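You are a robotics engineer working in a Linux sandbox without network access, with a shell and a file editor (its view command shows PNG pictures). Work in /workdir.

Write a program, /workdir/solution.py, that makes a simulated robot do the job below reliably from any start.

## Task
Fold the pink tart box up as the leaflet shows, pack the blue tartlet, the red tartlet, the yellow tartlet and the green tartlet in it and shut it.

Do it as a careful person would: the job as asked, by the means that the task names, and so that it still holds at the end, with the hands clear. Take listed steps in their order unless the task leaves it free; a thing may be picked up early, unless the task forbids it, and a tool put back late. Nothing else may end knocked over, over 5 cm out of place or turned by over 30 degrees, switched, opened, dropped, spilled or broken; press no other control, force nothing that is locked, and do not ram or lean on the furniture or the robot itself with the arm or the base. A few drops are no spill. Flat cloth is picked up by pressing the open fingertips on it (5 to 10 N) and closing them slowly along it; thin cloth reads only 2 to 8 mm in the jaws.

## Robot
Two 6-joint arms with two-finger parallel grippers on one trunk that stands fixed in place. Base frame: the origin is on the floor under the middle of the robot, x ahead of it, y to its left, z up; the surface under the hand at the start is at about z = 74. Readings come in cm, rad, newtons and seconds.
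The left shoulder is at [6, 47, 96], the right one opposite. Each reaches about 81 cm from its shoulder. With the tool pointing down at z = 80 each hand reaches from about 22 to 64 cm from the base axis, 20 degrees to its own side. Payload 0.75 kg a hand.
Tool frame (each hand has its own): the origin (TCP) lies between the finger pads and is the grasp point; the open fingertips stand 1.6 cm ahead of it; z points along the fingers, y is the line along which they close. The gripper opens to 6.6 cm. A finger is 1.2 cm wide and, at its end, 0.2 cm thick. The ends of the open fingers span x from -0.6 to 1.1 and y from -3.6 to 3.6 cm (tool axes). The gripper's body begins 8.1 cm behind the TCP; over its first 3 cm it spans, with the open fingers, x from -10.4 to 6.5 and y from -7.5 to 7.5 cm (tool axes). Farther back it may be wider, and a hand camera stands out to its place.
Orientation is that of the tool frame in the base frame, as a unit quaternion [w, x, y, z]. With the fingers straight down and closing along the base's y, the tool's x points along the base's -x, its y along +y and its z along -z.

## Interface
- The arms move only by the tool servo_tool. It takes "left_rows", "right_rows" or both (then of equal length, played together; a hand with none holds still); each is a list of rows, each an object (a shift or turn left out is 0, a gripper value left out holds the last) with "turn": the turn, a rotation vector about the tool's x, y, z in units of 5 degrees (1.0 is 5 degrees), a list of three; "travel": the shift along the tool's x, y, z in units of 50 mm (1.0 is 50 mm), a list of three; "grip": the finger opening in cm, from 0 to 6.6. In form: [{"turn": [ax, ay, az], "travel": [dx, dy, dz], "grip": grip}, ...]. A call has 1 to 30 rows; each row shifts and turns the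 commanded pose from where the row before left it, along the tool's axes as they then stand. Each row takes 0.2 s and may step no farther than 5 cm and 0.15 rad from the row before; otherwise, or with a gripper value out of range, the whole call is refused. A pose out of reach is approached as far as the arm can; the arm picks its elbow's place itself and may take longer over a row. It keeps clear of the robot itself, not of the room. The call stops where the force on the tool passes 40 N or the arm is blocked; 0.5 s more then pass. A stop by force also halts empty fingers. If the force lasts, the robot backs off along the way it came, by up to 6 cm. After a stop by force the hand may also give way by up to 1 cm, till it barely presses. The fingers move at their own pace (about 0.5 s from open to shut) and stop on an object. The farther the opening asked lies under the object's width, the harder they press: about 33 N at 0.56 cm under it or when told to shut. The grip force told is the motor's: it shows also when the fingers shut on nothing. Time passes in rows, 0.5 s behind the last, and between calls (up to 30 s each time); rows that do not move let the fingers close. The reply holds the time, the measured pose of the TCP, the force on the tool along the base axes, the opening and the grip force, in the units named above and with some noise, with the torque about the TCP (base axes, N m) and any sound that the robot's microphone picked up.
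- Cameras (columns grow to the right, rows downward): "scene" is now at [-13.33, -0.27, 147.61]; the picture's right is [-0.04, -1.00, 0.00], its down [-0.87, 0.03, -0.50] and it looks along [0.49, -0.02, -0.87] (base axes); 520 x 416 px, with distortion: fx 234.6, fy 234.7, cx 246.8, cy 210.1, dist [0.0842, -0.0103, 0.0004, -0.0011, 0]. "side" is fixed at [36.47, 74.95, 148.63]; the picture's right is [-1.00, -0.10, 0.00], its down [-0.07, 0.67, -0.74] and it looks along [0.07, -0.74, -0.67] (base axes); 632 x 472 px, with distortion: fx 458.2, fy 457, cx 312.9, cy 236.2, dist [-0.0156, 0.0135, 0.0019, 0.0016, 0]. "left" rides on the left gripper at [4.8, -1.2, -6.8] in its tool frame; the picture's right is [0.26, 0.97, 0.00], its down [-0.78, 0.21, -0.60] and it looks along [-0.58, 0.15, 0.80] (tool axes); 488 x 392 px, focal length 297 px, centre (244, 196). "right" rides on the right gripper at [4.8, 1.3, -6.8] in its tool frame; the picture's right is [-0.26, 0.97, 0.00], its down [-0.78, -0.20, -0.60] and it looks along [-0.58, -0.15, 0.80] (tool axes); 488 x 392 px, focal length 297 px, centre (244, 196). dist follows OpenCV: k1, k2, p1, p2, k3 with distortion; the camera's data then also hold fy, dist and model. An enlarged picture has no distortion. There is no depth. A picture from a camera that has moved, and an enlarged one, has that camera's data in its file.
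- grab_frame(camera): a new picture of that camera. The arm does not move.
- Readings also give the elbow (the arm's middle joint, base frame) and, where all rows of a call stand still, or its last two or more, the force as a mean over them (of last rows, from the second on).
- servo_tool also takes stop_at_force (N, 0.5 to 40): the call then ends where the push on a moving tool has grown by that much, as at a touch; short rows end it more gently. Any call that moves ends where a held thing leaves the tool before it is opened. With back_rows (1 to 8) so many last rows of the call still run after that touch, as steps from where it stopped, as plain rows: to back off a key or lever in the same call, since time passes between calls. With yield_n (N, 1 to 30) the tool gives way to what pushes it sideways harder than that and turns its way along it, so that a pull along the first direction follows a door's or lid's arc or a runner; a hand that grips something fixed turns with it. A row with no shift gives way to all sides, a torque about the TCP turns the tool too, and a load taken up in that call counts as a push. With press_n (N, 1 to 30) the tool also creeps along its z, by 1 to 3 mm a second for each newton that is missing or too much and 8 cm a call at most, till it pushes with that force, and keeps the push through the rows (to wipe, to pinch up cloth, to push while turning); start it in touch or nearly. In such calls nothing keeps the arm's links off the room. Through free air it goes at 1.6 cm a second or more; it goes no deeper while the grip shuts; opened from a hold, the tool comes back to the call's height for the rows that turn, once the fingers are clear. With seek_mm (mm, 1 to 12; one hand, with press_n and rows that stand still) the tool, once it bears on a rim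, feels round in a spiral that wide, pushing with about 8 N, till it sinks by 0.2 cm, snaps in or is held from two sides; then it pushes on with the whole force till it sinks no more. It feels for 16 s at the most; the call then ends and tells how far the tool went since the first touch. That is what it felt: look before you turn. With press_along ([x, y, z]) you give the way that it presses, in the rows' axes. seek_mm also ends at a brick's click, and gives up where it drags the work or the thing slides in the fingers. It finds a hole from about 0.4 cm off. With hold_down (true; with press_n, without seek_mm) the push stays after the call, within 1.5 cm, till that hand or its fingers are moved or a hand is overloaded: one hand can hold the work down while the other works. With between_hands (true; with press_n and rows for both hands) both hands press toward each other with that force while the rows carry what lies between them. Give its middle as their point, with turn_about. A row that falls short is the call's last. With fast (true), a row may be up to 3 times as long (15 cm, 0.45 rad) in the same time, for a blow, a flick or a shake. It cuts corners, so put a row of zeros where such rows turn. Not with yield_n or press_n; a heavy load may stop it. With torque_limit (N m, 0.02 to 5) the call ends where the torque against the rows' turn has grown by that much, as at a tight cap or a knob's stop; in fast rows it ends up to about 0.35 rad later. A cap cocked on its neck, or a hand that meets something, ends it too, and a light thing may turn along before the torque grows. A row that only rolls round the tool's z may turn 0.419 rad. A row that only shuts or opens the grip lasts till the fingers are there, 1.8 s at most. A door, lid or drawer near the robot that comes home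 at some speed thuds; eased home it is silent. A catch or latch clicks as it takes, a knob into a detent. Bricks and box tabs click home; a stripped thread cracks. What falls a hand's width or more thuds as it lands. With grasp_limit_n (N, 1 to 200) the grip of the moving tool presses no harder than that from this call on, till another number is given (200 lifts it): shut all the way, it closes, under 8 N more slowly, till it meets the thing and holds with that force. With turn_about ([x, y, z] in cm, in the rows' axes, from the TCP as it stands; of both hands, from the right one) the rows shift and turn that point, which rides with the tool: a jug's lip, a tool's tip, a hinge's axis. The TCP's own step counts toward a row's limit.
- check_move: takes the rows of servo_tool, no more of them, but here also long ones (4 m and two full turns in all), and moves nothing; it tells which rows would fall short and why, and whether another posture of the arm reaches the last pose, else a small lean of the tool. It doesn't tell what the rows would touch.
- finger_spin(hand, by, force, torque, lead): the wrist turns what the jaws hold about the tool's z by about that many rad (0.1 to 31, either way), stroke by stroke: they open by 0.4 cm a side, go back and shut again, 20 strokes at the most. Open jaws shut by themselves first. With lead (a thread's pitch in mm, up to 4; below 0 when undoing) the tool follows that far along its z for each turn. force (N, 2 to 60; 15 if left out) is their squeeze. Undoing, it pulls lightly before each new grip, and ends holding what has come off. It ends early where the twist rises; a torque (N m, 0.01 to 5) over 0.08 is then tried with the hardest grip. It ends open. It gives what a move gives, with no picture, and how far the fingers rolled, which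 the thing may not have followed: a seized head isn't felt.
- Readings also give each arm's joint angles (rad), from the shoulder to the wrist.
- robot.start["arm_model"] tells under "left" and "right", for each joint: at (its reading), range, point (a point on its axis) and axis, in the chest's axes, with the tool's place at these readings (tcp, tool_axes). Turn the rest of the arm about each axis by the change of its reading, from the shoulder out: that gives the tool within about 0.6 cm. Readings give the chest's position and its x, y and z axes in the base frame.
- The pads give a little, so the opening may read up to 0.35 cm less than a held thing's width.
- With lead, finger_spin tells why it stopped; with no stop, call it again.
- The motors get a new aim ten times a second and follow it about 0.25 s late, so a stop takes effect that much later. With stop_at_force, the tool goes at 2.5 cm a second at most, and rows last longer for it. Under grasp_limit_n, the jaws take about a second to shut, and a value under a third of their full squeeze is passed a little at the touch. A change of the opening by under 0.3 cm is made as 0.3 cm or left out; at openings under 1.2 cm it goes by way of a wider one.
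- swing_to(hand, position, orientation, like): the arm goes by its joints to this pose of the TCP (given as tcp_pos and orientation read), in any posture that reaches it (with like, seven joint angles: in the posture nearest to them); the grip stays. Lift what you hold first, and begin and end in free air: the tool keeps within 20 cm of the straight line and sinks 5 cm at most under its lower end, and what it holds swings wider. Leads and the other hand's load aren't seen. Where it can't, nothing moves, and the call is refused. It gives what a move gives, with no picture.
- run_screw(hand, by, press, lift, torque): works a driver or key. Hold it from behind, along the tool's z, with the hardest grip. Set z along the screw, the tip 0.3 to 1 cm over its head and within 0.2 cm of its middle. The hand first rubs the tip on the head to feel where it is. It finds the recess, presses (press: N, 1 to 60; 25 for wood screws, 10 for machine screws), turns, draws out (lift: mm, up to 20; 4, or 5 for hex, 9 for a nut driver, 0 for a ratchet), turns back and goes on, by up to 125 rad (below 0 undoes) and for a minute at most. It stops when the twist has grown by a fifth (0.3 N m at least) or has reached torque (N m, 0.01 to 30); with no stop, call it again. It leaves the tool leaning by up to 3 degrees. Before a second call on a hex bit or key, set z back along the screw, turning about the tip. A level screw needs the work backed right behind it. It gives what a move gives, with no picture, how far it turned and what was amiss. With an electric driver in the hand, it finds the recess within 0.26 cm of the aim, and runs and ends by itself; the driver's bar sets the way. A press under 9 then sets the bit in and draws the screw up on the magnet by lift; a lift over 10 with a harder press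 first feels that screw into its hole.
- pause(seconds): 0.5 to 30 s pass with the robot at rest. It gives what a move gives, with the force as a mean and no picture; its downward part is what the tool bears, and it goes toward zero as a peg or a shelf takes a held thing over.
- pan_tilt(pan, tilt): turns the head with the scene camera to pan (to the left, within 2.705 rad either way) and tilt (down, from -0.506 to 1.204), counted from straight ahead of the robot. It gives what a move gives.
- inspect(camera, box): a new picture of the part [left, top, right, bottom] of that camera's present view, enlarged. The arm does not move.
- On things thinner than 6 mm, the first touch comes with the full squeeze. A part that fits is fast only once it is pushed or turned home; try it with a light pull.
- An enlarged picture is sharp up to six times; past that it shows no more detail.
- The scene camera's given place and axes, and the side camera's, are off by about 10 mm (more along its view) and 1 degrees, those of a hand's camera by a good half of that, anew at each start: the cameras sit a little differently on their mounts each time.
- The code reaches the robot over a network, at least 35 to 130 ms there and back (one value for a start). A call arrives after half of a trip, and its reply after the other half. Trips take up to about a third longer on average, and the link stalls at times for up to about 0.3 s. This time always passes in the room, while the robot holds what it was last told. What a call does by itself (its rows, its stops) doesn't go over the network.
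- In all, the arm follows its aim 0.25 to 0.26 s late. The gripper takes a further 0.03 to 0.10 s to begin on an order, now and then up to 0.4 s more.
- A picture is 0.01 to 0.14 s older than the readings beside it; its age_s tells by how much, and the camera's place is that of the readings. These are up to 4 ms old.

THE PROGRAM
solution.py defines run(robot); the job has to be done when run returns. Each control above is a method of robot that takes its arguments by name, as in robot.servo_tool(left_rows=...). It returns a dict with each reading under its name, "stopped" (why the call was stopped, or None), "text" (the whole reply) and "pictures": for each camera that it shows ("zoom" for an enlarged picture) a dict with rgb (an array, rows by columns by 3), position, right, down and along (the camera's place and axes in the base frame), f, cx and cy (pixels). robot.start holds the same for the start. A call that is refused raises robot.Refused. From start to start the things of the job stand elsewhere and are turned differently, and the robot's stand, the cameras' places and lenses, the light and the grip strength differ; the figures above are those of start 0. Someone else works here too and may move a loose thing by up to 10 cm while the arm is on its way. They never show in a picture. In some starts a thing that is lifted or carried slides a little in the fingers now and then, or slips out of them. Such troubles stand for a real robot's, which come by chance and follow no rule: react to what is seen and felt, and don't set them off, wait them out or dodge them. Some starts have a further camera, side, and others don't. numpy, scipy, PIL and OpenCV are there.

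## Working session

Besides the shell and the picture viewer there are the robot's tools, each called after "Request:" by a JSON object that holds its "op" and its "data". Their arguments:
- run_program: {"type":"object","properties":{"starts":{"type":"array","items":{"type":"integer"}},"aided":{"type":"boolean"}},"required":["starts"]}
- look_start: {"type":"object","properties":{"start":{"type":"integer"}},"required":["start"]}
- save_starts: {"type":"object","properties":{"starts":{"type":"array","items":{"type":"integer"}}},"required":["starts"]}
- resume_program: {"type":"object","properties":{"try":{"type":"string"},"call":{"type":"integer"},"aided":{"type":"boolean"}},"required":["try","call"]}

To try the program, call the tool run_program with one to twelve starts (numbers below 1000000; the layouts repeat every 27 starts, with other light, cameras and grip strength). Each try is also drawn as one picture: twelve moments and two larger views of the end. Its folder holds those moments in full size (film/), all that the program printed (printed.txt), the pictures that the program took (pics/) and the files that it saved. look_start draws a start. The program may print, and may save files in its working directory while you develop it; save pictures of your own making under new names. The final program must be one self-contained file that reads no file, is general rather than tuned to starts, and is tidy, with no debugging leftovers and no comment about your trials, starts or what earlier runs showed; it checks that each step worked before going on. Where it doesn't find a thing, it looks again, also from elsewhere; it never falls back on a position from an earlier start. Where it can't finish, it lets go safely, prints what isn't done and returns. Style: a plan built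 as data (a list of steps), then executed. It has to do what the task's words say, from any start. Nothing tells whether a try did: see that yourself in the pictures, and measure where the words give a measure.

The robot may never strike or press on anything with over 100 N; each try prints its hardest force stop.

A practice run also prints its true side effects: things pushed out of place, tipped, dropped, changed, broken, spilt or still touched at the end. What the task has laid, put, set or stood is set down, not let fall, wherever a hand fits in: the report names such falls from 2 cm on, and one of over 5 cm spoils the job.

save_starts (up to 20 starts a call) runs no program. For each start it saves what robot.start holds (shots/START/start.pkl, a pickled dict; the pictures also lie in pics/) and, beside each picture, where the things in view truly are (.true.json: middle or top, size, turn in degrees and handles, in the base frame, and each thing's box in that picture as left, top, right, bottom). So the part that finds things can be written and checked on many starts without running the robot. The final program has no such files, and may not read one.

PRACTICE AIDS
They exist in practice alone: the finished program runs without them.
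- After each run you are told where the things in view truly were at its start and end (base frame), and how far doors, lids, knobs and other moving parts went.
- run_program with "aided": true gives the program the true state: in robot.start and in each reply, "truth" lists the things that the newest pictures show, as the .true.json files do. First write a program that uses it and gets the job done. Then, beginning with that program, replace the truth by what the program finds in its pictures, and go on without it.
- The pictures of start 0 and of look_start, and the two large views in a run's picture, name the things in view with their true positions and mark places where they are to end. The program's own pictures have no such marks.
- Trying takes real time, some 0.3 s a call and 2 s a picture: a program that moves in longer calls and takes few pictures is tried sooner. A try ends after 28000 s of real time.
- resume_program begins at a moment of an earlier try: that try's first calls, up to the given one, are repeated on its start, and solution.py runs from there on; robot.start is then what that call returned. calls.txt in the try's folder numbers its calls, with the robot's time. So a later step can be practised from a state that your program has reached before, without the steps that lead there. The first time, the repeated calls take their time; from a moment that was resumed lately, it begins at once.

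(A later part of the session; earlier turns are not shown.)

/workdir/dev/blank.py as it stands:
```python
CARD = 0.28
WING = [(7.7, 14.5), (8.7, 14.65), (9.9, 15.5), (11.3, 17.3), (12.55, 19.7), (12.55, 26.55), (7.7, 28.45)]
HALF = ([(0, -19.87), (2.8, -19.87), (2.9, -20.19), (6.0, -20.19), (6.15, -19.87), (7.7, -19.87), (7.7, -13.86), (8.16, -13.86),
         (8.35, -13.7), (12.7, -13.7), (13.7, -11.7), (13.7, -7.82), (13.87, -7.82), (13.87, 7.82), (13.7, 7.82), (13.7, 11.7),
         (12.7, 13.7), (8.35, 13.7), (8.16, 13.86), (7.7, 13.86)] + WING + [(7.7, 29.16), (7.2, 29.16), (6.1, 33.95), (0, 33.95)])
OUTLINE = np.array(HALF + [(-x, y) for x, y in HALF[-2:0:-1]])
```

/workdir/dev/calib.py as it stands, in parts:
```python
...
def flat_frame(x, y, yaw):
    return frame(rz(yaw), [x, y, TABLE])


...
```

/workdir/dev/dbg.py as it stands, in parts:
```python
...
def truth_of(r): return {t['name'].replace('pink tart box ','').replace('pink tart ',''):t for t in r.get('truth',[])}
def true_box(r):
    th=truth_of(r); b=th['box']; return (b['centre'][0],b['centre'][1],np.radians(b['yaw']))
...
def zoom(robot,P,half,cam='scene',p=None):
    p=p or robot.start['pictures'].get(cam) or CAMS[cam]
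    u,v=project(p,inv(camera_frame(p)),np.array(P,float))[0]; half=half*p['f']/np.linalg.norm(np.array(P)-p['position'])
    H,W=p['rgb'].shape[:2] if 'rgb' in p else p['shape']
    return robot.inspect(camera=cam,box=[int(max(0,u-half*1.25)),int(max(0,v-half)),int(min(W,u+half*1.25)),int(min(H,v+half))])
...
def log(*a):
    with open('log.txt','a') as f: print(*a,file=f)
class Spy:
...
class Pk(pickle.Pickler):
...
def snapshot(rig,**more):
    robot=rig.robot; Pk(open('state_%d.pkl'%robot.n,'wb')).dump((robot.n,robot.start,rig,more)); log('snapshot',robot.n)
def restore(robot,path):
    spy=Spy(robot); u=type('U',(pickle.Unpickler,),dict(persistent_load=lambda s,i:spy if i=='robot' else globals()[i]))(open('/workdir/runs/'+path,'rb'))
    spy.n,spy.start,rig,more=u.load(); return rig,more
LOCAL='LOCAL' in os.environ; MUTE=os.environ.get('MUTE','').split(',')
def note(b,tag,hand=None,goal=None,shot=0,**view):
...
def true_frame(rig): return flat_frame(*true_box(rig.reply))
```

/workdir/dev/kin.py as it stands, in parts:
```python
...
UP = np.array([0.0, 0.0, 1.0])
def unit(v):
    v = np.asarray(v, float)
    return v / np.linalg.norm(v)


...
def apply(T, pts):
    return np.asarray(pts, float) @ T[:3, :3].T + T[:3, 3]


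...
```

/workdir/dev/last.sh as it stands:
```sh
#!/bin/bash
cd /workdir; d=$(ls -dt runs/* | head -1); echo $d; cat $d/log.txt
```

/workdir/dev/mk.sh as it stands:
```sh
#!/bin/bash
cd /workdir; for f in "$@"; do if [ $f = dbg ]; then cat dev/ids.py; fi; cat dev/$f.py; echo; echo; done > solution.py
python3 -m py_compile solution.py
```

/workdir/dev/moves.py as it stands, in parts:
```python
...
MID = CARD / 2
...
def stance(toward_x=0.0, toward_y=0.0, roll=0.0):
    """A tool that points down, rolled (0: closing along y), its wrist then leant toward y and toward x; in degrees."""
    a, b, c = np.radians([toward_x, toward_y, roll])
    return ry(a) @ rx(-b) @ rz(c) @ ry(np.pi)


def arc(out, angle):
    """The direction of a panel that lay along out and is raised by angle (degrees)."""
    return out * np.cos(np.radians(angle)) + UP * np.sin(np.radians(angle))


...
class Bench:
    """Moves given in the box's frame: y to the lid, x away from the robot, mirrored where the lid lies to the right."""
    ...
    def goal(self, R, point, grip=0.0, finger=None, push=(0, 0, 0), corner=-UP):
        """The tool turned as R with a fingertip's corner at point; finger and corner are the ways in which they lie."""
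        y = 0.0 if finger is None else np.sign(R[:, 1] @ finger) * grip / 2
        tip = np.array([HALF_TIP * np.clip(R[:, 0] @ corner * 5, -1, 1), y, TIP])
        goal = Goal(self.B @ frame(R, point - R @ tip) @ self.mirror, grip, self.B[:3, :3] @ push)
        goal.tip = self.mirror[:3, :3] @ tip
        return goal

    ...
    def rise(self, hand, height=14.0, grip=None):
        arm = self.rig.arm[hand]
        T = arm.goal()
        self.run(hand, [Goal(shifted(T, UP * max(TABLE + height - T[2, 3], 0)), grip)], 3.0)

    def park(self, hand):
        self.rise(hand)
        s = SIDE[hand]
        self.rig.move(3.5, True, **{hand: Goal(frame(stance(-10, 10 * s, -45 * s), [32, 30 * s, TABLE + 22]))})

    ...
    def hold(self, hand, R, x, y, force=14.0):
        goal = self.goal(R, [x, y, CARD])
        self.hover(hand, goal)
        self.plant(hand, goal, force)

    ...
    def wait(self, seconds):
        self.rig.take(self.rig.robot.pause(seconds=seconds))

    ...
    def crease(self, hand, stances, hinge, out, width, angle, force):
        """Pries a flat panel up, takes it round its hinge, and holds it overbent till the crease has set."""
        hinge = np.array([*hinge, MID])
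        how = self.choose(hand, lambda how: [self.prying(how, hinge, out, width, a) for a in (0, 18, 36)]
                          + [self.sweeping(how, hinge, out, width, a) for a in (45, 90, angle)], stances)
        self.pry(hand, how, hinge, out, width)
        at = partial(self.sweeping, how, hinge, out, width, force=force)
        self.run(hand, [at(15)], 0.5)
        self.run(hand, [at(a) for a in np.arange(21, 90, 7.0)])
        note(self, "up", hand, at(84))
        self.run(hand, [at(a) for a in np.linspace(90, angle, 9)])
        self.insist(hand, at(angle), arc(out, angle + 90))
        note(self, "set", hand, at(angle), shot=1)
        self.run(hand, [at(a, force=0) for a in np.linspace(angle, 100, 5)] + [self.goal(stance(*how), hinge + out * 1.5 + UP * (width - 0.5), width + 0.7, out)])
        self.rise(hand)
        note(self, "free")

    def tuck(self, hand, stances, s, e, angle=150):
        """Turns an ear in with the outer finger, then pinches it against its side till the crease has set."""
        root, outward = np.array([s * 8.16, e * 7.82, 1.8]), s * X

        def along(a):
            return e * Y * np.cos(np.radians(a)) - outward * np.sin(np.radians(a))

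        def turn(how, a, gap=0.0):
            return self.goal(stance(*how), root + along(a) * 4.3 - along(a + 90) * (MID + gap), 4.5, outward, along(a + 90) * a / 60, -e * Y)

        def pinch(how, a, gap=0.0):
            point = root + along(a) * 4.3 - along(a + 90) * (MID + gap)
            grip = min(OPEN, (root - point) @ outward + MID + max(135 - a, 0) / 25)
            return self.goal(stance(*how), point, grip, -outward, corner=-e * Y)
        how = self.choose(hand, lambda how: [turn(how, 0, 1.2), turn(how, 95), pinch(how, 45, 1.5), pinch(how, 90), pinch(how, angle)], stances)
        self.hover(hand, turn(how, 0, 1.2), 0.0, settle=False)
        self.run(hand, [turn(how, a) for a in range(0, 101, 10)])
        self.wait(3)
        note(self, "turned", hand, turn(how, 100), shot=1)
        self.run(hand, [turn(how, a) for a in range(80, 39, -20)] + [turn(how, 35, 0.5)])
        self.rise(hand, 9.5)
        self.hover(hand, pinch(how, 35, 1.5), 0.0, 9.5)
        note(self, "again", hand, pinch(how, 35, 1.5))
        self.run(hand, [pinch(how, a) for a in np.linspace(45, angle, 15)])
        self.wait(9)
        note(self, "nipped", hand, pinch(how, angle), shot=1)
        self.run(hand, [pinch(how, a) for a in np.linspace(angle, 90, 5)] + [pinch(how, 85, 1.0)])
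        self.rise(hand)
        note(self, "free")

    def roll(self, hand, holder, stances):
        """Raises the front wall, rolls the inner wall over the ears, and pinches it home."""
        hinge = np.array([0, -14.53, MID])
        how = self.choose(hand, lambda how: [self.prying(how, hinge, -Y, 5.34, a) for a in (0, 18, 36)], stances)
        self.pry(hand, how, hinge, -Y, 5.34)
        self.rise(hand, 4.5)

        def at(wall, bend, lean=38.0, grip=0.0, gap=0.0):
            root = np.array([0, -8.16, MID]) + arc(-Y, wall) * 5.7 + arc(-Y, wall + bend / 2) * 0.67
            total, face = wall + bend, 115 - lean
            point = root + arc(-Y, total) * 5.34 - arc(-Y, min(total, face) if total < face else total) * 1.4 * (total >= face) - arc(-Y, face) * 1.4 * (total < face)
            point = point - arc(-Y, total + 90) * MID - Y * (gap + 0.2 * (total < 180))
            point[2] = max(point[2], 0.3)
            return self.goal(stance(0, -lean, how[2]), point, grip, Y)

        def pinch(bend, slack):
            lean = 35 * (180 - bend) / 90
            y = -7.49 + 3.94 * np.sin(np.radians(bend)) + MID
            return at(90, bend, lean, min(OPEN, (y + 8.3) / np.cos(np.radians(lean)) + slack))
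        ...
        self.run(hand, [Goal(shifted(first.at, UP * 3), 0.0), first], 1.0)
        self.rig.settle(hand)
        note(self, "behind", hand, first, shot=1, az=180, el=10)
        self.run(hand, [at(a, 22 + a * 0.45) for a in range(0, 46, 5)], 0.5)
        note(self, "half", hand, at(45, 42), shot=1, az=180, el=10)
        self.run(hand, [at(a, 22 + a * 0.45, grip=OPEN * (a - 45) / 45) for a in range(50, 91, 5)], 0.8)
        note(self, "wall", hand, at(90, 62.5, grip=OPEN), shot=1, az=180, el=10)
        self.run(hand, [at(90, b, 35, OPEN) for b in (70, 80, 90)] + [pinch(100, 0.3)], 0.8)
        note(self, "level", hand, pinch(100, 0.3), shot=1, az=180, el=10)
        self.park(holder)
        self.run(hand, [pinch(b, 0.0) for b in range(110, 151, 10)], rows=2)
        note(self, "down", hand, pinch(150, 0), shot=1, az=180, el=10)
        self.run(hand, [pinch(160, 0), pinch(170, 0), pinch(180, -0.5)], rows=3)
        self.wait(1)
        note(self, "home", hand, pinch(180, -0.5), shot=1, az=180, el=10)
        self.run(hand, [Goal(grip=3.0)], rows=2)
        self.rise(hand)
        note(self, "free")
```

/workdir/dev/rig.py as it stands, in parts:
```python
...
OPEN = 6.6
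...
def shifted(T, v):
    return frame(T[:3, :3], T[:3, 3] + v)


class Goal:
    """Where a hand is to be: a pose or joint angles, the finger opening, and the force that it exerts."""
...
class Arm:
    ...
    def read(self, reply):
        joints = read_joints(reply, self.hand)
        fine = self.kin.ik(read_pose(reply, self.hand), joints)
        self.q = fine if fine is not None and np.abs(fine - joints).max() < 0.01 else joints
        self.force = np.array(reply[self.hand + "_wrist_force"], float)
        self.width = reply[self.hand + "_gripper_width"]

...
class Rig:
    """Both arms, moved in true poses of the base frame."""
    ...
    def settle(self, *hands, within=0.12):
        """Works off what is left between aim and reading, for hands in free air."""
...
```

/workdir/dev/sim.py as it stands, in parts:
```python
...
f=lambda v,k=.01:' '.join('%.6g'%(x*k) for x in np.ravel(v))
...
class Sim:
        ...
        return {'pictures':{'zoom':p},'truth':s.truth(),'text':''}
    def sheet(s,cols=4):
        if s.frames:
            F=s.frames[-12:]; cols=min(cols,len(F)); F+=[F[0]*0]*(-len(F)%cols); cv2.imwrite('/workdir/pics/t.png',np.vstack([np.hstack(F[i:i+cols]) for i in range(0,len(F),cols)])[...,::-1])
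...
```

```bash
cd /workdir && cat >> dev/sim.py <<'E'
E
python3 - <<'E'
s=open('dev/sim.py').read()
s=s.replace("    def sheet(s,","""    def dump(s): return [x.copy() for x in(s.d.qpos,s.d.qvel,s.m.qpos_spring,s.m.jnt_stiffness,s.m.dof_damping)],s.cmd,s.aim,s.g,s.locked,s.limit,s.d.time
    def load(s,x): (s.d.qpos[:],s.d.qvel[:],s.m.qpos_spring[:],s.m.jnt_stiffness[:],s.m.dof_damping[:]),s.cmd,s.aim,s.g,s.locked,s.limit,s.d.time=x
    def sheet(s,""")
open('dev/sim.py','w').write(s)
E
cat >> dev/dbg.py <<'E'
def stages(robot,plan,real,first,last):
    """runs plan [(name,fn(b))] from stage first to stage last, from a snapshot"""
    names=[n for n,_ in plan]
    if LOCAL:
        first,last=os.environ.get('FROM',names[0]),os.environ.get('TO',names[-1]); i=names.index(first)
        if i: rig,m=restore(robot,'../snap/%s.pkl'%names[i-1]); robot.load(m['sim'])
        else: rig=Rig(Spy(robot)); m=dict(B=true_frame(rig))
    else: rig,m=restore(robot,real)
    B=m['B'].copy(); B[:3,0]=np.cross(B[:3,1],B[:3,2]); b=Bench(rig,B); b.__dict__.update(m.get('mem',{}))
    for name,fn in plan[names.index(first):names.index(last)+1]:
        try: fn(b)
        except Failed as e: log('FAILED',name,e); note(b,name,shot=2); return
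        note(b,'== '+name,shot=2); mem={k:v for k,v in b.__dict__.items() if k not in('rig','B','mirror','front','back')}
        if LOCAL: os.makedirs('/workdir/snap',exist_ok=True); Pk(open('/workdir/snap/%s.pkl'%name,'wb')).dump((rig.robot.n,rig.robot.start,rig,dict(B=b.B,sim=robot.dump(),mem=mem)))
        else: snapshot(rig,B=b.B,mem=mem)
E
cat > dev/e9.py <<'E'
lean=lambda e,ys:[(0,e*y,e*90) for y in ys]
def held(b): b.park(b.front); b.park(b.back); b.hold(b.back,stance(0,36,-90),0,5.5)
def sides(b):
    for s in(1,-1): b.crease(b.front,lean(-1,(12,20,5,25,0)),(s*8.16,-3.5),s*X,5.71,150,4.0)
def fears(b):
    for s in(1,-1): b.tuck(b.front,lean(-1,(24,20)),s,-1,153)
def bears(b):
    b.park(b.front); b.park(b.back); b.hold(b.front,stance(0,-20,-90),0,-1.5)
    for s in(1,-1): b.tuck(b.back,lean(1,(24,20)),s,1,152)
def hold2(b): b.park(b.back); b.park(b.front); b.hold(b.back,stance(0,22,90),0,2)
def roll(b): b.roll(b.front,b.back,[(x,0,0) for x in(0,-10,10)])
PLAN=[(f.__name__,f) for f in(held,sides,fears,bears,hold2,roll)]
def run(robot): stages(robot,PLAN,'016_start25/state_15.pkl','held','hold2')
E
dev/mk.sh kin blank rig calib moves dbg e9 && NOEW=1 MUTE=insist,up,choose,free,again,turned python3 dev/sim.py 25 2>&1 | cut -c1-200 | grep -v "^#[0-9][0-9]\? \(planted\|pinched\|let\)"
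```

```text
#7 == held  | box=37.1,-6.0,5 | Lfp-box:8 Lfm-box:9
#15 pried at 8.6,-3.5,0.68 e 0.6,0.0,0.4 g5.00/8 | rs=35 | Lfp-box:8 Lfm-box:8 Rfp-rs:12 Rfm-rs:11
#26 set at 4.3,-3.4,2.40 e -0.1,0.1,-0.1 g6.43/1 | rs=151 box=37.0,-6.0,4 | Lfp-box:12 Lfm-box:10 Rfm-rs:4 Rfp-rs:6 !Lmount~Rcam:1.4
#34 pried at -8.5,-3.4,0.53 e -0.5,0.1,0.3 g5.27/8 | ls=35 | Lfp-box:8 Lfm-box:7 Rfp-ls:14 Rfm-ls:12 !Rrail~platform:-0.2
#43 set at -4.2,-3.2,2.57 e 0.2,0.3,0.1 g6.43/1 | ls=150 box=37.2,-6.0,5 | Lfp-box:9 Lfm-box:8 Rfp-box:5 Rfm-ls:8 !Rrail~platform:-0.4 !Rfm~platform:0.0
#45 == sides  | ls=87 | Lfp-box:7 Lfm-box:9 Rfm-ls:4
#55 nipped at 6.2,-4.7,1.68 e 0.1,-0.6,-0.1 g2.23/0 | rfe=149 rs=88 | Lfp-box:7 Lfm-box:9 Rfp-rfe:2 Rfm-rfe:3
#67 nipped at -6.0,-4.7,1.51 e 0.1,-0.7,-0.3 g2.25/1 | lfe=148 ls=93 rfe=90 rs=89 | Lfp-box:7 Lfm-box:10 Rfm-rfe:2 Rfm-lfe:2 Rfp-lfe:3 Rfm-ls:9
#69 == fears  | lfe=88 ls=87 | Lfp-box:7 Lfm-box:9 Rfp-lfe:2 Rfm-ls:2
#88 nipped at 6.0,4.5,1.67 e 0.0,0.4,-0.1 g2.31/1 | rbe=151 rs=90 box=37.1,-5.8,5 | Lfp-box:8 Lfm-box:9 Rfp-box:8 Rfm-box:12 Lfm-rbe:2 Lfp-rbe:2 Lfm-rs:1
#100 nipped at -6.0,4.8,1.44 e 0.1,0.7,-0.4 g2.31/1 | lbe=149 ls=92 rbe=90 | Lfp-rbe:1 Lfm-rs:1 Rfp-box:11 Rfm-box:12 Lfp-lbe:5 Lfm-lbe:3 Lfp-ls:8
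#102 == bears  | lbe=89 ls=88 | Lfp-ls:2 Lfm-lbe:2 Rfp-box:9 Rfm-box:7
#109 == hold2  | box=37.0,-5.9,5 | Rfp-box:9 Rfm-box:7 Lfp-box:6 Lfm-box:9
#112 planted at -0.0,-14.5,0.32 e -0.0,-0.0,0.0 g6.04/0 |  | Lfp-box:6 Lfm-box:9 Rfm-table:20
#113 pinched at 0.0,-15.2,0.30 e 0.0,-0.8,0.0 g4.60/8 | iw=2 | Rfm-table:9 Lfp-box:7 Lfm-box:9 Rfp-iw:12 Rfm-iw:12
#115 pried at 0.1,-15.3,0.88 e 0.1,-0.9,0.6 g4.21/8 | iw=34 | Lfp-box:7 Lfm-box:9 Rfp-iw:15 Rfm-iw:12
#116 let go at 0.1,-14.6,0.31 e 0.1,-0.1,0.0 g6.04/0 | iw=12 | Lfp-box:6 Lfm-box:9 Rfp-iw:13 Rfm-iw:12
#118 behind at -0.0,-21.1,0.31 e -0.0,0.0,0.0 g0.00/0 |  | Lfp-box:6 Lfm-box:9
#120 half at 0.2,-13.3,8.69 e 0.2,-0.3,-0.0 g-0.01/0 | fw=33 iw=32 wt=27 | Lfp-box:6 Lfm-box:9 Rfp-iw:3
#121 wall at 0.2,-4.9,8.39 e 0.2,-0.3,0.0 g6.59/0 | fw=73 iw=41 wt=42 | Lfp-box:6 Lfm-box:8 Rfp-iw:1
#122 level at 0.2,-3.9,5.95 e 0.2,-0.2,0.2 g5.94/0 | fw=77 iw=52 wt=55 | Lfp-box:6 Lfm-box:8 Rfp-iw:2
#125 down at 0.3,-5.0,3.34 e 0.3,0.5,0.7 g3.02/2 | fw=86 iw=79 lfe=84 ls=89 rfe=84 wt=66 box=37.0,-5.4,5 | Lfp-box:4 Lfm-box:6 Rfp-iw:35 Rfm-fw:31 iw-lfe:51 iw-rfe:46
   #126 servo_tool ['heard: a click']
#127 home at 0.1,-7.3,2.09 e 0.1,0.0,0.2 g0.79/15 | fw=90 iw=91 lfe=70 rfe=70 rs=89 wt=91 box=36.9,-5.7,5 | Rfp-iw:15 lfe-wt:2 iw-lfe:4 iw-rfe:4 Rfm-fw:16
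#129 == roll  | iw=90 lfe=85 ls=90 rfe=89 rs=90 wt=90 | lfe-wt:4 rfe-wt:3
== sim 25 time 309 calls 129 pics 0 real 48
```

Request:
{"op": "resume_program", "data": {"try": "016_start25", "call": 15, "aided": true}}

```text
start 25: the program ran to its end; ended at 136 s after 56 calls; force stops 1, the hardest at 40 N; side effects: tartbox is still touched; tartbox right front ear is still touched; picture: runs/026_start25/film.png
truly, at the start (base frame, cm): pink tart box middle [37.1, -6.0, 74.1], turned 5.0 degrees; blue tartlet middle [40.7, 36.2, 75.4], turned -72.0 degrees; pink tart box inside top [37.1, -5.8, 74.3], turned 5.0 degrees; red tartlet middle [49.4, 30.6, 75.4], turned 43.0 degrees; yellow tartlet middle [31.8, -40.3, 75.4], turned 9.0 degrees; green tartlet middle [42.1, -41.3, 75.4], turned -137.0 degrees; pink tart box back wall middle [36.1, 5.0, 74.1], turned to -0.0 degrees (shut 90.0, open 0.0); pink tart box lid middle [35.2, 15.5, 74.1], turned to 0.0 degrees (shut 90.0, open 0.0); pink tart box left back ear middle [25.2, 3.8, 74.1], turned to 0.0 degrees (shut 90.0, open 0.0); pink tart box right back ear middle [47.1, 5.7, 74.1], turned to 0.0 degrees (shut 90.0, open 0.0); pink tart box left lid wing middle [25.3, 15.0, 74.1], turned to 0.0 degrees (shut 90.0, open 0.0); pink tart box right lid wing middle [45.1, 16.7, 74.1], turned to 0.0 degrees (shut 90.0, open 0.0); pink tart box left side middle [26.1, -6.9, 74.1], turned to -0.0 degrees (shut 90.0, open 0.0); pink tart box left front ear middle [27.1, -17.6, 74.1], turned to -0.0 degrees (shut 90.0, open 0.0); pink tart box front wall middle [38.0, -17.0, 74.1], turned to -0.0 degrees (shut 90.0, open 0.0); pink tart box wall top middle [38.3, -20.1, 74.1], turned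 to -0.0 degrees (shut 90.0, open 0.0)
truly, at the end (base frame, cm): pink tart box middle [37.8, -5.8, 74.1], turned 7.0 degrees; blue tartlet middle [40.7, 36.2, 75.4], turned -72.0 degrees; pink tart box inside top [37.8, -5.6, 74.3], turned 7.0 degrees; red tartlet middle [49.4, 30.6, 75.4], turned 43.0 degrees; yellow tartlet middle [31.8, -40.3, 75.4], turned 9.0 degrees; green tartlet middle [42.1, -41.3, 75.4], turned -137.0 degrees; pink tart box right front ear middle [46.3, -15.5, 76.9], turned to 9.6 degrees (shut 90.0, open 0.0); pink tart box back wall middle [36.4, 5.1, 74.2], turned to 0.2 degrees (shut 90.0, open 0.0); pink tart box front wall middle [39.2, -16.8, 74.2], turned to -0.0 degrees (shut 90.0, open 0.0); pink tart box wall top middle [39.6, -19.9, 74.2], turned to 0.8 degrees (shut 90.0, open 0.0); pink tart box inner wall middle [40.0, -23.0, 74.2], turned to 0.0 degrees (shut 90.0, open 0.0); pink tart box right back ear middle [44.4, 5.9, 77.0], turned to -6.2 degrees (shut 90.0, open 0.0); pink tart box right side middle [45.4, -4.8, 77.0], turned to 99.0 degrees (shut 90.0, open 0.0); pink tart box left back ear middle [27.6, 3.7, 77.0], turned to -10.4 degrees (shut 90.0, open 0.0); pink tart box left side middle [29.5, -6.9, 77.0], turned to 86.1 degrees (shut 90.0, open 0.0); pink tart box left front ear middle [30.3, -17.6, 77.0], turned to -10.4 degrees (shut 90.0, open 0.0)
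truly, parts that move: pink tart box back wall turns from 90 (shut) to 0 (open) degrees: -0 at the start, -0 to 0.3 on the way, 0.2 at the end; pink tart box lid turns from 90 (shut) to 0 (open) degrees: 0 at the start, -0.3 to 0 on the way, -0.3 at the end; pink tart box left back ear turns from 90 (shut) to 0 (open) degrees: 0 at the start, -24.6 to 0.1 on the way, -10.4 at the end; pink tart box right back ear turns from 90 (shut) to 0 (open) degrees: 0 at the start, -19.4 to 0.2 on the way, -6.2 at the end; pink tart box left lid wing turns from 90 (shut) to 0 (open) degrees: 0 at the start, 0 to 0 on the way, 0 at the end; pink tart box right lid wing turns from 90 (shut) to 0 (open) degrees: 0 at the start, 0 to 0 on the way, -0 at the end; pink tart box left side turns from 90 (shut) to 0 (open) degrees: -0 at the start, -0 to 145.2 on the way, 86.1 at the end; pink tart box left front ear turns from 90 (shut) to 0 (open) degrees: -0 at the start, -24.6 to -0 on the way, -10.4 at the end
```

```bash
cd /workdir && dev/last.sh | grep -v choose
```

```text
runs/026_start25
#26 == held  | box=37.1,-6.1,5 
snapshot 26
#30 planted at 8.3,-3.4,-0.06 e 0.2,0.1,-0.3 g6.59/0 | box=37.2,-6.1,5 
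#31 pinched at 7.9,-3.7,-0.09 e -0.1,-0.2,-0.4 g5.60/6 | rs=1 box=37.0,-6.1,4 
#33 pried at 8.0,-3.8,0.16 e -0.1,-0.3,-0.1 g5.34/8 | rs=35 box=36.9,-6.2,4 
#34 let go at 8.1,-3.5,0.24 e -0.0,-0.0,-0.0 g6.40/0 | rs=15 
#36 up at 8.2,-3.2,4.10 e -0.7,0.3,-0.3 g6.43/1 | rs=88 box=36.9,-6.3,4 
#38 insist 0.24 4.0 at 4.3,-3.1,2.83 e -0.2,0.4,0.4 g6.46/2 | rbe=-14 rfe=-14 rs=141 
#40 insist 0.13 4.8 at 4.2,-3.1,2.76 e -0.2,0.4,0.3 g6.46/3 | rbe=-16 rfe=-16 rs=142 
#42 insist 0.06 5.3 at 4.1,-3.2,2.71 e -0.3,0.3,0.2 g6.50/3 | rbe=-18 rfe=-18 rs=143 box=36.8,-6.3,3 
#43 insist 0.02 5.3 at 4.1,-3.1,2.68 e -0.3,0.4,0.2 g6.50/3 | rbe=-19 rfe=-20 
#43 set at 4.1,-3.1,2.68 e -0.3,0.4,0.2 g6.50/3 |  
#45 free  | rbe=-6 rfe=-6 rs=85 
#51 planted at -8.0,-3.5,0.09 e 0.1,0.0,-0.2 g6.40/0 |  
#52 pinched at -7.9,-3.6,0.04 e 0.2,-0.1,-0.2 g6.05/5 | ls=2 box=37.1,-6.2,4 
#54 pried at -8.0,-3.6,0.10 e 0.1,-0.1,-0.2 g5.76/6 | ls=38 
#55 let go at -7.8,-3.6,0.39 e 0.2,-0.1,0.1 g6.43/0 | ls=17 
#57 up at -7.7,-3.5,4.71 e 1.2,-0.0,0.3 g6.46/2 | ls=91 box=37.5,-6.0,6 
#59 insist -0.04 4.0 at -3.7,-3.6,2.80 e 0.7,-0.1,0.3 g6.46/2 | lbe=-21 lfe=-21 ls=144 box=37.6,-6.0,6 
#60 insist -0.07 4.0 at -3.7,-3.6,2.78 e 0.7,-0.1,0.3 g6.50/2 | lbe=-23 lfe=-23 ls=145 
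#61 insist -0.10 4.0 at -3.7,-3.6,2.76 e 0.7,-0.1,0.3 g6.50/2 | lbe=-24 lfe=-24 
#63 insist -0.11 3.4 at -3.7,-3.6,2.75 e 0.7,-0.1,0.3 g6.50/2 |  
#64 set at -3.7,-3.7,2.74 e 0.7,-0.2,0.3 g6.46/2 | lbe=-25 lfe=-25 
#66 free  | lbe=-10 lfe=-10 ls=86 
#67 == sides  |  
snapshot 67
   #70 servo_tool ['stopped in row 10 (right hand): the force on the tool passed its limit at 40 N (the readings are from after the stop); the commanded pose is now the measured one']
FAILED fears the right hand was stopped
#71 fears  | rfe=10 rs=99 wt=1 box=37.8,-5.8,7 
```

```bash
cd /workdir
python3 - <<'E'
s=open('dev/moves.py').read()
s=s.replace("(MID + gap), 4.5, outward, along(a + 90) * a / 60, -e * Y)","(MID + gap), 3.0 + gap * 1.1, outward, along(a + 90) * a / 60, -e * Y)")
s=s.replace("turn(how, 0, 1.2)","turn(how, 0, 2.6)").replace("[turn(how, a) for a in range(0, 101, 10)])","[turn(how, 0, 1.3)] + [turn(how, a) for a in range(0, 101, 10)], 0.9)")
s=s.replace("pinch(how, 35, 1.5)","pinch(how, 28, 1.2)").replace("pinch(how, 45, 1.5)","pinch(how, 28, 1.2)")
s=s.replace("""    def tuck(self, hand, stances, s, e, angle=150):
        \"\"\"Turns an ear in with the outer finger, then pinches it against its side till the crease has set.\"\"\"
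""","""    def tuck(self, hand, stances, s, e, angle=150):
        \"\"\"Turns an ear in with the outer finger, then pinches it against its side till the crease has set.\"\"\"
        self.locate()
""").replace("""        hinge = np.array([*hinge, MID])
        how""","""        self.locate()
        hinge = np.array([*hinge, MID])
        how""").replace("""        hinge = np.array([0, -14.53, MID])
""","""        self.locate()
        hinge = np.array([0, -14.53, MID])
""")
open('dev/moves.py','w').write(s)
E
cat >> dev/dbg.py <<'E'
def locate(b):
    if not LOCAL: b.rig.reply=dict(b.rig.reply,truth=zoom(b.rig.robot,apply(b.B,[0,5,3]),24,'side')['truth'])
    th=truth_of(b.rig.reply); x,y,a=true_box(b.rig.reply)
    if 'pivot' in th.get('lid flap',{}) and abs(th['back wall']['now'])+abs(th['lid']['now'])<5: p=th['lid flap']['pivot']; a=np.arctan2(p[1]-y,p[0]-x)-np.pi/2
    b.B=flat_frame(x,y,a)@np.diag([b.mirror[1,1],1,1,1])
Bench.locate=locate
E
sed -i "s#'016_start25/state_15.pkl','held','hold2'#'026_start25/state_67.pkl','fears','hold2'#" dev/e9.py
dev/mk.sh kin blank rig calib moves dbg e9 && FROM=fears TO=fears NOEW=1 MUTE=insist,up,choose,free python3 dev/sim.py 25 2>&1 | cut -c1-200
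```

```text
#49 turned at 4.0,-7.3,1.82 e 0.1,-0.1,0.0 g3.00/0 | rfe=101 rs=90 | Lfp-box:7 Lfm-box:9 Rfp-rfe:2
#53 again at 7.3,-12.3,1.80 e 0.0,-0.1,-0.0 g5.26/0 | rfe=45 rs=89 | Lfp-box:7 Lfm-box:9 Rfp-rfe:1
#55 nipped at 6.1,-4.6,1.69 e 0.0,-0.6,-0.1 g2.23/0 | rfe=150 rs=88 | Lfp-box:7 Lfm-box:9 Rfm-rfe:3 Rfp-rs:5
#61 turned at -4.0,-7.2,1.78 e -0.1,0.0,-0.0 g3.00/0 | lfe=102 ls=90 rfe=90 rs=89 | Lfp-box:7 Lfm-box:9 Rfm-rfe:2 Rfm-lfe:2
#65 again at -7.3,-12.3,1.80 e -0.0,-0.0,0.0 g5.26/0 | lfe=46 ls=87 | Lfp-box:7 Lfm-box:9 Rfm-lfe:1
#67 nipped at -6.0,-4.7,1.48 e 0.1,-0.7,-0.3 g2.25/1 | lfe=148 ls=93 | Lfp-box:7 Lfm-box:10 Rfp-lfe:3 Rfm-ls:8
#69 == fears  | lfe=88 ls=87 | Lfp-box:7 Lfm-box:9 Rfp-lfe:2 Rfm-ls:2
== sim 25 time 152 calls 24 pics 0 real 11
```

Request:
{"op": "resume_program", "data": {"try": "026_start25", "call": 67, "aided": true}}

```text
start 25: the program ran to its end; ended at 256 s after 57 calls; force stops 0; side effects: tartbox is still touched; picture: runs/027_start25/film.png
truly, at the start (base frame, cm): pink tart box middle [37.1, -6.0, 74.1], turned 5.0 degrees; blue tartlet middle [40.7, 36.2, 75.4], turned -72.0 degrees; pink tart box inside top [37.1, -5.8, 74.3], turned 5.0 degrees; red tartlet middle [49.4, 30.6, 75.4], turned 43.0 degrees; yellow tartlet middle [31.8, -40.3, 75.4], turned 9.0 degrees; green tartlet middle [42.1, -41.3, 75.4], turned -137.0 degrees; pink tart box back wall middle [36.1, 5.0, 74.1], turned to -0.0 degrees (shut 90.0, open 0.0); pink tart box lid middle [35.2, 15.5, 74.1], turned to 0.0 degrees (shut 90.0, open 0.0); pink tart box left back ear middle [25.2, 3.8, 74.1], turned to 0.0 degrees (shut 90.0, open 0.0); pink tart box right back ear middle [47.1, 5.7, 74.1], turned to 0.0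 degrees (shut 90.0, open 0.0); pink tart box left lid wing middle [25.3, 15.0, 74.1], turned to 0.0 degrees (shut 90.0, open 0.0); pink tart box right lid wing middle [45.1, 16.7, 74.1], turned to 0.0 degrees (shut 90.0, open 0.0); pink tart box left side middle [26.1, -6.9, 74.1], turned to -0.0 degrees (shut 90.0, open 0.0); pink tart box left front ear middle [27.1, -17.6, 74.1], turned to -0.0 degrees (shut 90.0, open 0.0); pink tart box front wall middle [38.0, -17.0, 74.1], turned to -0.0 degrees (shut 90.0, open 0.0); pink tart box wall top middle [38.3, -20.1, 74.1], turned to -0.0 degrees (shut 90.0, open 0.0)
truly, at the end (base frame, cm): pink tart box middle [36.9, -5.6, 74.1], turned 6.0 degrees; blue tartlet middle [40.7, 36.2, 75.4], turned -72.0 degrees; pink tart box inside top [36.9, -5.4, 74.3], turned 6.0 degrees; red tartlet middle [49.4, 30.6, 75.4], turned 43.0 degrees; yellow tartlet middle [31.8, -40.3, 75.4], turned 9.0 degrees; green tartlet middle [42.1, -41.3, 75.4], turned -137.0 degrees; pink tart box left front ear middle [32.0, -13.7, 77.4], turned to 93.9 degrees (shut 90.0, open 0.0); pink tart box right front ear middle [43.1, -12.7, 77.3], turned to 93.3 degrees (shut 90.0, open 0.0); pink tart box left side middle [28.3, -6.4, 77.0], turned to 81.1 degrees (shut 90.0, open 0.0); pink tart box front wall middle [38.0, -16.6, 74.2], turned to 0.0 degrees (shut 90.0, open 0.0); pink tart box right side middle [45.3, -4.8, 77.0], turned to 84.0 degrees (shut 90.0, open 0.0); pink tart box right back ear middle [41.6, 2.7, 77.3], turned to 91.3 degrees (shut 90.0, open 0.0); pink tart box wall top middle [38.3, -19.7, 74.2], turned to -0.0 degrees (shut 90.0, open 0.0); pink tart box back wall middle [35.8, 5.4, 74.1], turned to 0.0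 degrees (shut 90.0, open 0.0); pink tart box left back ear middle [26.8, 4.2, 76.9], turned to -10.3 degrees (shut 90.0, open 0.0); pink tart box inner wall middle [38.6, -22.9, 74.2], turned to -0.0 degrees (shut 90.0, open 0.0)
truly, parts that move: pink tart box back wall turns from 90 (shut) to 0 (open) degrees: -0 at the start, -0 to 0.3 on the way, 0 at the end; pink tart box lid turns from 90 (shut) to 0 (open) degrees: 0 at the start, -0.3 to 0 on the way, -0 at the end; pink tart box left back ear turns from 90 (shut) to 0 (open) degrees: 0 at the start, -24.6 to 0.1 on the way, -10.3 at the end; pink tart box right back ear turns from 90 (shut) to 0 (open) degrees: 0 at the start, -19.4 to 153.4 on the way, 91.3 at the end; pink tart box left lid wing turns from 90 (shut) to 0 (open) degrees: 0 at the start, 0 to 0 on the way, -0 at the end; pink tart box right lid wing turns from 90 (shut) to 0 (open) degrees: 0 at the start, 0 to 0 on the way, 0 at the end; pink tart box left side turns from 90 (shut) to 0 (open) degrees: -0 at the start, -0 to 145.2 on the way, 81.1 at the end; pink tart box left front ear turns from 90 (shut) to 0 (open) degrees: -0 at the start, -24.6 to 158.6 on the way, 93.9 at the end
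```

```bash
cd /workdir && dev/last.sh | grep -v choose
```

```text
runs/027_start25
#72 turned at 3.8,-6.7,2.01 e -0.1,0.5,0.2 g2.98/0 | rfe=110 rs=83 
#77 again at 7.3,-12.2,1.73 e 0.0,0.1,-0.1 g5.25/0 | rfe=61 
#79 nipped at 6.6,-4.3,1.83 e 0.5,-0.2,0.0 g2.11/1 | rfe=157 rs=93 box=37.5,-6.0,5 
#81 free  | rfe=94 rs=82 box=37.4,-6.0,5 
#86 turned at -3.9,-6.6,1.96 e -0.0,0.6,0.2 g2.94/0 | lfe=121 ls=85 rfe=93 
#91 again at -7.3,-12.2,1.78 e -0.0,0.0,-0.0 g5.22/0 | lfe=60 ls=82 
#93 nipped at -5.6,-4.0,1.78 e 0.5,0.1,-0.0 g2.21/1 | lfe=158 
#95 free  | lfe=94 ls=81 
#96 == fears  |  
snapshot 96
#111 turned at 3.7,6.7,2.03 e -0.2,-0.5,0.2 g3.04/0 | rbe=107 rs=84 
#118 again at 7.4,12.1,2.04 e 0.0,-0.2,0.2 g5.25/0 | rbe=60 
#120 nipped at 6.5,4.3,1.78 e 0.5,0.2,-0.0 g2.24/1 | rbe=153 rs=92 box=36.9,-5.6,6 
#122 free  | rbe=91 rs=84 
FAILED bears the left hand has no room
#124 bears  |  
```

```bash
cd /workdir
cat >> dev/moves.py <<'E'

    def slide(self, hand, way):
        """Drags the box by the hand that holds it down."""
        arm, way = self.rig.arm[hand], np.array(way, float)
        self.run(hand, [Goal(shifted(arm.goal(), way), push=arm.push + unit(way) * 4), Goal(push=arm.push)], 0.5, 3)
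E
python3 - <<'E'
s=open('dev/e9.py').read()
s=s.replace("0,-1.5)\n","0,-1.5); b.slide(b.front,[2,0,0])\n").replace("'026_start25/state_67.pkl','fears','hold2'","'027_start25/state_96.pkl','bears','roll'").replace("def hold2(b): ","def hold2(b): b.locate(); ").replace("b.park(b.back); b.hold(b.front","b.park(b.back); b.locate(); b.hold(b.front")
open('dev/e9.py','w').write(s)
s=open('dev/moves.py').read()
s=s.replace('note(self, "level", hand, pinch(100, 0.3), shot=1','note(self, "level", hand, pinch(100, 0.3), shot=2').replace('note(self, "down", hand, pinch(150, 0), shot=1','note(self, "down", hand, pinch(150, 0), shot=2')
open('dev/moves.py','w').write(s)
E
dev/mk.sh kin blank rig calib moves dbg e9 && FROM=bears MUTE=insist,up,choose,free,again,turned,nipped,planted,pinched,pried python3 dev/sim.py 25 2>&1 | cut -c1-200
```

```text
#103 == bears  | lbe=88 ls=88 rbe=90 rs=90 box=37.7,-5.6,5 | Lfp-box:7 Lfm-box:9 Rfp-box:27 Rfm-box:7 Lfm-rbe:4 bw-rbe:6 Lfp-rbe:3 Lfm-rs:5 Lfp-lbe:4 bw-lbe:1 Lfm-lbe:3 Lfp-ls:7 !Lfp~platform:0.0 !Lra
#110 == hold2  | box=37.6,-5.7,5 | Rfp-box:14 Rfm-box:1 Lfp-box:6 Lfm-box:9
#117 let go at 0.1,-14.6,0.30 e 0.1,-0.2,0.0 g6.04/0 | iw=10 box=37.7,-5.7,5 | Lfp-box:6 Lfm-box:9 Rfm-table:20 Rfp-iw:15 Rfm-iw:14
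#119 behind at -0.0,-21.1,0.31 e -0.0,0.0,0.0 g0.00/0 |  | Lfp-box:6 Lfm-box:9
#121 half at 0.1,-13.3,8.69 e 0.1,-0.3,-0.0 g-0.01/0 | fw=32 iw=33 wt=29 | Lfp-box:6 Lfm-box:9 Rfp-iw:3
#122 wall at 0.2,-4.9,8.39 e 0.2,-0.3,0.0 g6.59/0 | fw=71 iw=42 wt=43 | Lfp-box:6 Lfm-box:9 Rfp-iw:1
#123 level at 0.8,-4.9,5.52 e 0.8,-1.2,-0.2 g5.97/2 | fw=54 iw=15 wt=13 | Lfp-box:8 Lfm-box:10 Rfm-fw:4
#126 down at 0.0,-5.5,2.64 e 0.0,-0.1,-0.0 g2.98/0 | bw=4 fw=32 iw=19 wt=17 box=36.8,-1.9,5 t4 | Lfp-box:4 Lfm-box:5 Rfm-fw:2
#128 home at 0.1,-6.0,2.85 e 0.1,1.4,0.9 g0.69/11 | bw=0 fw=75 iw=8 wt=8 box=36.7,-2.9,6 | Rfm-iw:4 Rfp-fw:16 Rfm-wt:13 Rfm-fw:10
#130 == roll  | bw=6 fw=40 iw=19 lid=2 wt=17 box=36.6,-1.8,5 t8 | Rfp-fw:7 Rfm-wt:4 Rfm-iw:1
== sim 25 time 312 calls 61 pics 0 real 23
```

Request:
{"op": "resume_program", "data": {"try": "027_start25", "call": 96, "aided": true}}

```text
start 25: the program crashed; ended at 206 s after 5 calls; force stops 0; side effects: none; picture: runs/028_start25/film.png
truly, at the start (base frame, cm): pink tart box middle [37.1, -6.0, 74.1], turned 5.0 degrees; blue tartlet middle [40.7, 36.2, 75.4], turned -72.0 degrees; pink tart box inside top [37.1, -5.8, 74.3], turned 5.0 degrees; red tartlet middle [49.4, 30.6, 75.4], turned 43.0 degrees; yellow tartlet middle [31.8, -40.3, 75.4], turned 9.0 degrees; green tartlet middle [42.1, -41.3, 75.4], turned -137.0 degrees; pink tart box back wall middle [36.1, 5.0, 74.1], turned to -0.0 degrees (shut 90.0, open 0.0); pink tart box lid middle [35.2, 15.5, 74.1], turned to 0.0 degrees (shut 90.0, open 0.0); pink tart box left back ear middle [25.2, 3.8, 74.1], turned to 0.0 degrees (shut 90.0, open 0.0); pink tart box right back ear middle [47.1, 5.7, 74.1], turned to 0.0 degrees (shut 90.0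, open 0.0); pink tart box left lid wing middle [25.3, 15.0, 74.1], turned to 0.0 degrees (shut 90.0, open 0.0); pink tart box right lid wing middle [45.1, 16.7, 74.1], turned to 0.0 degrees (shut 90.0, open 0.0); pink tart box left side middle [26.1, -6.9, 74.1], turned to -0.0 degrees (shut 90.0, open 0.0); pink tart box left front ear middle [27.1, -17.6, 74.1], turned to -0.0 degrees (shut 90.0, open 0.0); pink tart box front wall middle [38.0, -17.0, 74.1], turned to -0.0 degrees (shut 90.0, open 0.0); pink tart box wall top middle [38.3, -20.1, 74.1], turned to -0.0 degrees (shut 90.0, open 0.0)
truly, at the end (base frame, cm): pink tart box middle [36.9, -5.6, 74.1], turned 5.0 degrees; blue tartlet middle [40.7, 36.2, 75.4], turned -72.0 degrees; pink tart box inside top [36.9, -5.4, 74.3], turned 5.0 degrees; red tartlet middle [49.4, 30.6, 75.4], turned 43.0 degrees; yellow tartlet middle [31.8, -40.3, 75.4], turned 9.0 degrees; green tartlet middle [42.1, -41.3, 75.4], turned -137.0 degrees; pink tart box lid flap middle [34.0, 25.9, 74.2], turned to 0.0 degrees (shut 90.0, open 0.0); pink tart box inner wall middle [38.6, -22.8, 74.2], turned to -0.0 degrees (shut 90.0, open 0.0); pink tart box left front ear middle [32.0, -13.7, 77.4], turned to 94.0 degrees (shut 90.0, open 0.0); pink tart box wall top middle [38.3, -19.7, 74.2], turned to -0.0 degrees (shut 90.0, open 0.0); pink tart box lid middle [34.9, 15.9, 74.2], turned to -0.0 degrees (shut 90.0, open 0.0); pink tart box front wall middle [38.0, -16.5, 74.2], turned to 0.1 degrees (shut 90.0, open 0.0); pink tart box left lid wing middle [25.0, 15.3, 74.2], turned to 0.0 degrees (shut 90.0, open 0.0); pink tart box right front ear middle [43.2, -12.6, 77.4], turned to 93.3 degrees (shut 90.0, open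 0.0); pink tart box right lid wing middle [44.7, 17.1, 74.2], turned to -0.0 degrees (shut 90.0, open 0.0); pink tart box left side middle [28.4, -6.4, 77.0], turned to 81.1 degrees (shut 90.0, open 0.0)
truly, parts that move: pink tart box back wall turns from 90 (shut) to 0 (open) degrees: -0 at the start, -0 to 0.3 on the way, 0 at the end; pink tart box lid turns from 90 (shut) to 0 (open) degrees: 0 at the start, -0.3 to 0 on the way, -0 at the end; pink tart box left back ear turns from 90 (shut) to 0 (open) degrees: 0 at the start, -10.4 to 0 on the way, -10.3 at the end; pink tart box right back ear turns from 90 (shut) to 0 (open) degrees: 0 at the start, -6.2 to 0 on the way, -6.1 at the end; pink tart box left lid wing turns from 90 (shut) to 0 (open) degrees: 0 at the start, 0 to 0 on the way, 0 at the end; pink tart box right lid wing turns from 90 (shut) to 0 (open) degrees: 0 at the start, 0 to 0 on the way, -0 at the end; pink tart box left side turns from 90 (shut) to 0 (open) degrees: -0 at the start, -0 to 86.1 on the way, 81.1 at the end; pink tart box left front ear turns from 90 (shut) to 0 (open) degrees: -0 at the start, -10.4 to 158.6 on the way, 94 at the end
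Traceback (most recent call last):
  File "solution.py", line 791, in run
    def run(robot): stages(robot,PLAN,'027_start25/state_96.pkl','bears','roll')
                    ~~~~~~^^^^^^^^^^^^^^^^^^^^^^^^^^^^^^^^^^^^^^^^^^^^^^^^^^^^^^
  File "solution.py", line 766, in stages
    try: fn(b)
         ~~^^^
  File "solution.py", line 786, in bears
    b.park(b.front); b.park(b.back); b.locate(); b.hold(b.front,stance(0,-20,-90),0,-1.5); b.slide(b.front,[2,0,0])
                                     ~~~~~~~~^^
  File "solution.py", line 774, in locate
    if 'pivot' in th.get('lid flap',{}) and abs(th['back wall']['now'])+abs(th['lid']['now'])<5: p=th['lid flap']['pivot']; a=np.arctan2(p[1]-y,p[0]-x)-np.pi/2
                                                ~~^^^^^^^^^^^^^
KeyError: 'back wall'
```

```bash
cd /workdir && dev/last.sh | grep -v "choose\|turned\|again"
```

```text
runs/028_start25cat: runs/028_start25/log.txt: No such file or directory
```

```bash
cd /workdir && python3 - <<'E'
s=open('dev/dbg.py').read()
s=s.replace("abs(th['back wall']['now'])+abs(th['lid']['now'])<5","th['lid flap']['pivot'][2]<74.5")
open('dev/dbg.py','w').write(s)
s=open('dev/moves.py').read()
a=s.index("        def at(wall, bend, lean=38.0"); b=s.index("    def slide")
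s=s[:a]+'''        def at(wall, bend, lean=38.0, slack=None, grip=0.0, gap=0.0):
            foot = np.array([0, -8.16, MID])
            root = foot + arc(-Y, wall) * 5.7 + arc(-Y, wall + bend / 2) * 0.67
            total, face, lap = wall + bend, 115 - lean, np.interp(wall + bend, [20, 90, 200, 250], [1.0, 2.1, 2.1, 1.5])
            point = root + arc(-Y, total) * 5.34 - arc(-Y, max(total, face)) * lap - arc(-Y, total + 90) * MID - Y * (gap + 0.2 * (total < 180))
            point[2] = max(point[2], 0.3)
            if slack is not None:
                normal = arc(-Y, wall + 90)
                grip = min(OPEN, ((point - foot) @ normal + MID) / (arc(Y, lean) @ normal) + slack)
            return self.goal(stance(0, -lean, how[2]), point, grip, Y)

        def path(*keys, n=4):
            return [at(*v[:3], **{("slack" if pinch else "grip"): v[3]}) for a, b in zip(keys, keys[1:]) for v in np.linspace(a, b, n + 1)[1:]]
        first, pinch = at(0, 15, gap=1.5), False
        self.run(hand, [Goal(shifted(first.at, UP * 3), 0.0), first], 1.0)
        self.rig.settle(hand)
        note(self, "behind", hand, first, shot=1, az=180, el=10)
        self.run(hand, [at(0, 20)] + path((0, 20, 38, 0), (12, 42, 38, 0), (30, 62, 38, 0)), 0.5)
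        note(self, "half", hand, at(30, 62), shot=1, az=180, el=10)
        self.run(hand, path((30, 62, 38, 0), (55, 76, 38, OPEN), (70, 88, 42, OPEN), (76, 105, 42, OPEN)), 0.8)
        note(self, "wall", hand, at(76, 105, 42, grip=OPEN), shot=1, az=180, el=10)
        pinch = True
        self.run(hand, path((76, 105, 42, 2), (76, 105, 42, 0), (91, 102, 36, 0)), rows=2)
        note(self, "level", hand, at(91, 102, 36, 0), shot=2, az=180, el=10)
        self.park(holder)
        self.run(hand, path((91, 102, 36, 0), (90, 150, 14, 0)), rows=2)
        note(self, "down", hand, at(90, 150, 14, 0), shot=2, az=180, el=10)
        self.run(hand, path((90, 150, 14, 0), (90, 180, 0, -0.6)), rows=3)
        self.wait(1)
        note(self, "home", hand, at(90, 180, 0, -0.6), shot=1, az=180, el=10)
        self.run(hand, [Goal(grip=3.0)], rows=2)
        self.rise(hand)
        note(self, "free")

'''+s[b:]
open('dev/moves.py','w').write(s)
E
dev/mk.sh kin blank rig calib moves dbg e9 && FROM=roll MUTE=insist,up,choose,free,again,turned,nipped,planted,pinched,pried python3 dev/sim.py 25 2>&1 | cut -c1-200
```

```text
#117 let go at 0.1,-14.6,0.30 e 0.1,-0.2,0.0 g6.04/0 | iw=10 box=37.7,-5.7,5 | Lfp-box:6 Lfm-box:9 Rfm-table:20 Rfp-iw:15 Rfm-iw:14
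#119 behind at -0.0,-21.2,0.51 e -0.0,0.0,0.0 g0.00/0 |  | Lfp-box:6 Lfm-box:9
#120 half at 0.1,-14.0,6.88 e 0.1,-0.3,0.1 g-0.01/0 | fw=10 iw=46 wt=39 | Lfp-box:6 Lfm-box:9 Rfp-iw:3
#121 wall at 0.2,-6.1,6.44 e 0.2,-0.2,0.2 g6.60/0 | fw=54 iw=57 lfe=90 wt=59 | Lfp-box:6 Lfm-box:9 Rfp-iw:2
#122 level at 0.3,-5.7,5.84 e 0.3,-1.4,0.2 g4.99/7 | fw=64 iw=73 lfe=101 ls=90 rfe=98 rs=91 wt=45 | Lfp-box:7 Lfm-box:10 Rfp-iw:20 iw-lfe:13 Rfm-fw:25 iw-rfe:13
#125 down at 0.6,-4.5,4.98 e 0.6,1.0,2.1 g4.23/33 | fw=76 iw=107 lfe=92 ls=93 rfe=92 rs=93 wt=14 box=37.7,-4.4,6 | Lfp-box:7 Lfm-box:9 Rfp-iw:62 Rfm-fw:32 iw-lfe:56 iw-rfe:55 bw-lbe:13 iw-rs:2 iw-ls:1
   #126 servo_tool ['heard: a click']
#127 home at 0.5,-6.2,3.54 e 0.5,1.2,1.5 g0.91/25 | bw=-1 fw=90 iw=90 lfe=89 ls=90 rfe=89 rs=91 wt=90 box=37.7,-4.2,6 | Rfp-iw:45 Rfm-fw:32 iw-lfe:49 iw-rfe:50 iw-rs:1 iw-ls:1 fw-lfe:1 lfe-wt:1
#129 == roll  | bw=0 rfe=90 rs=90 box=37.7,-4.3,6 | Rfp-iw:1 lfe-wt:1
== sim 25 time 313 calls 19 pics 0 real 9
```

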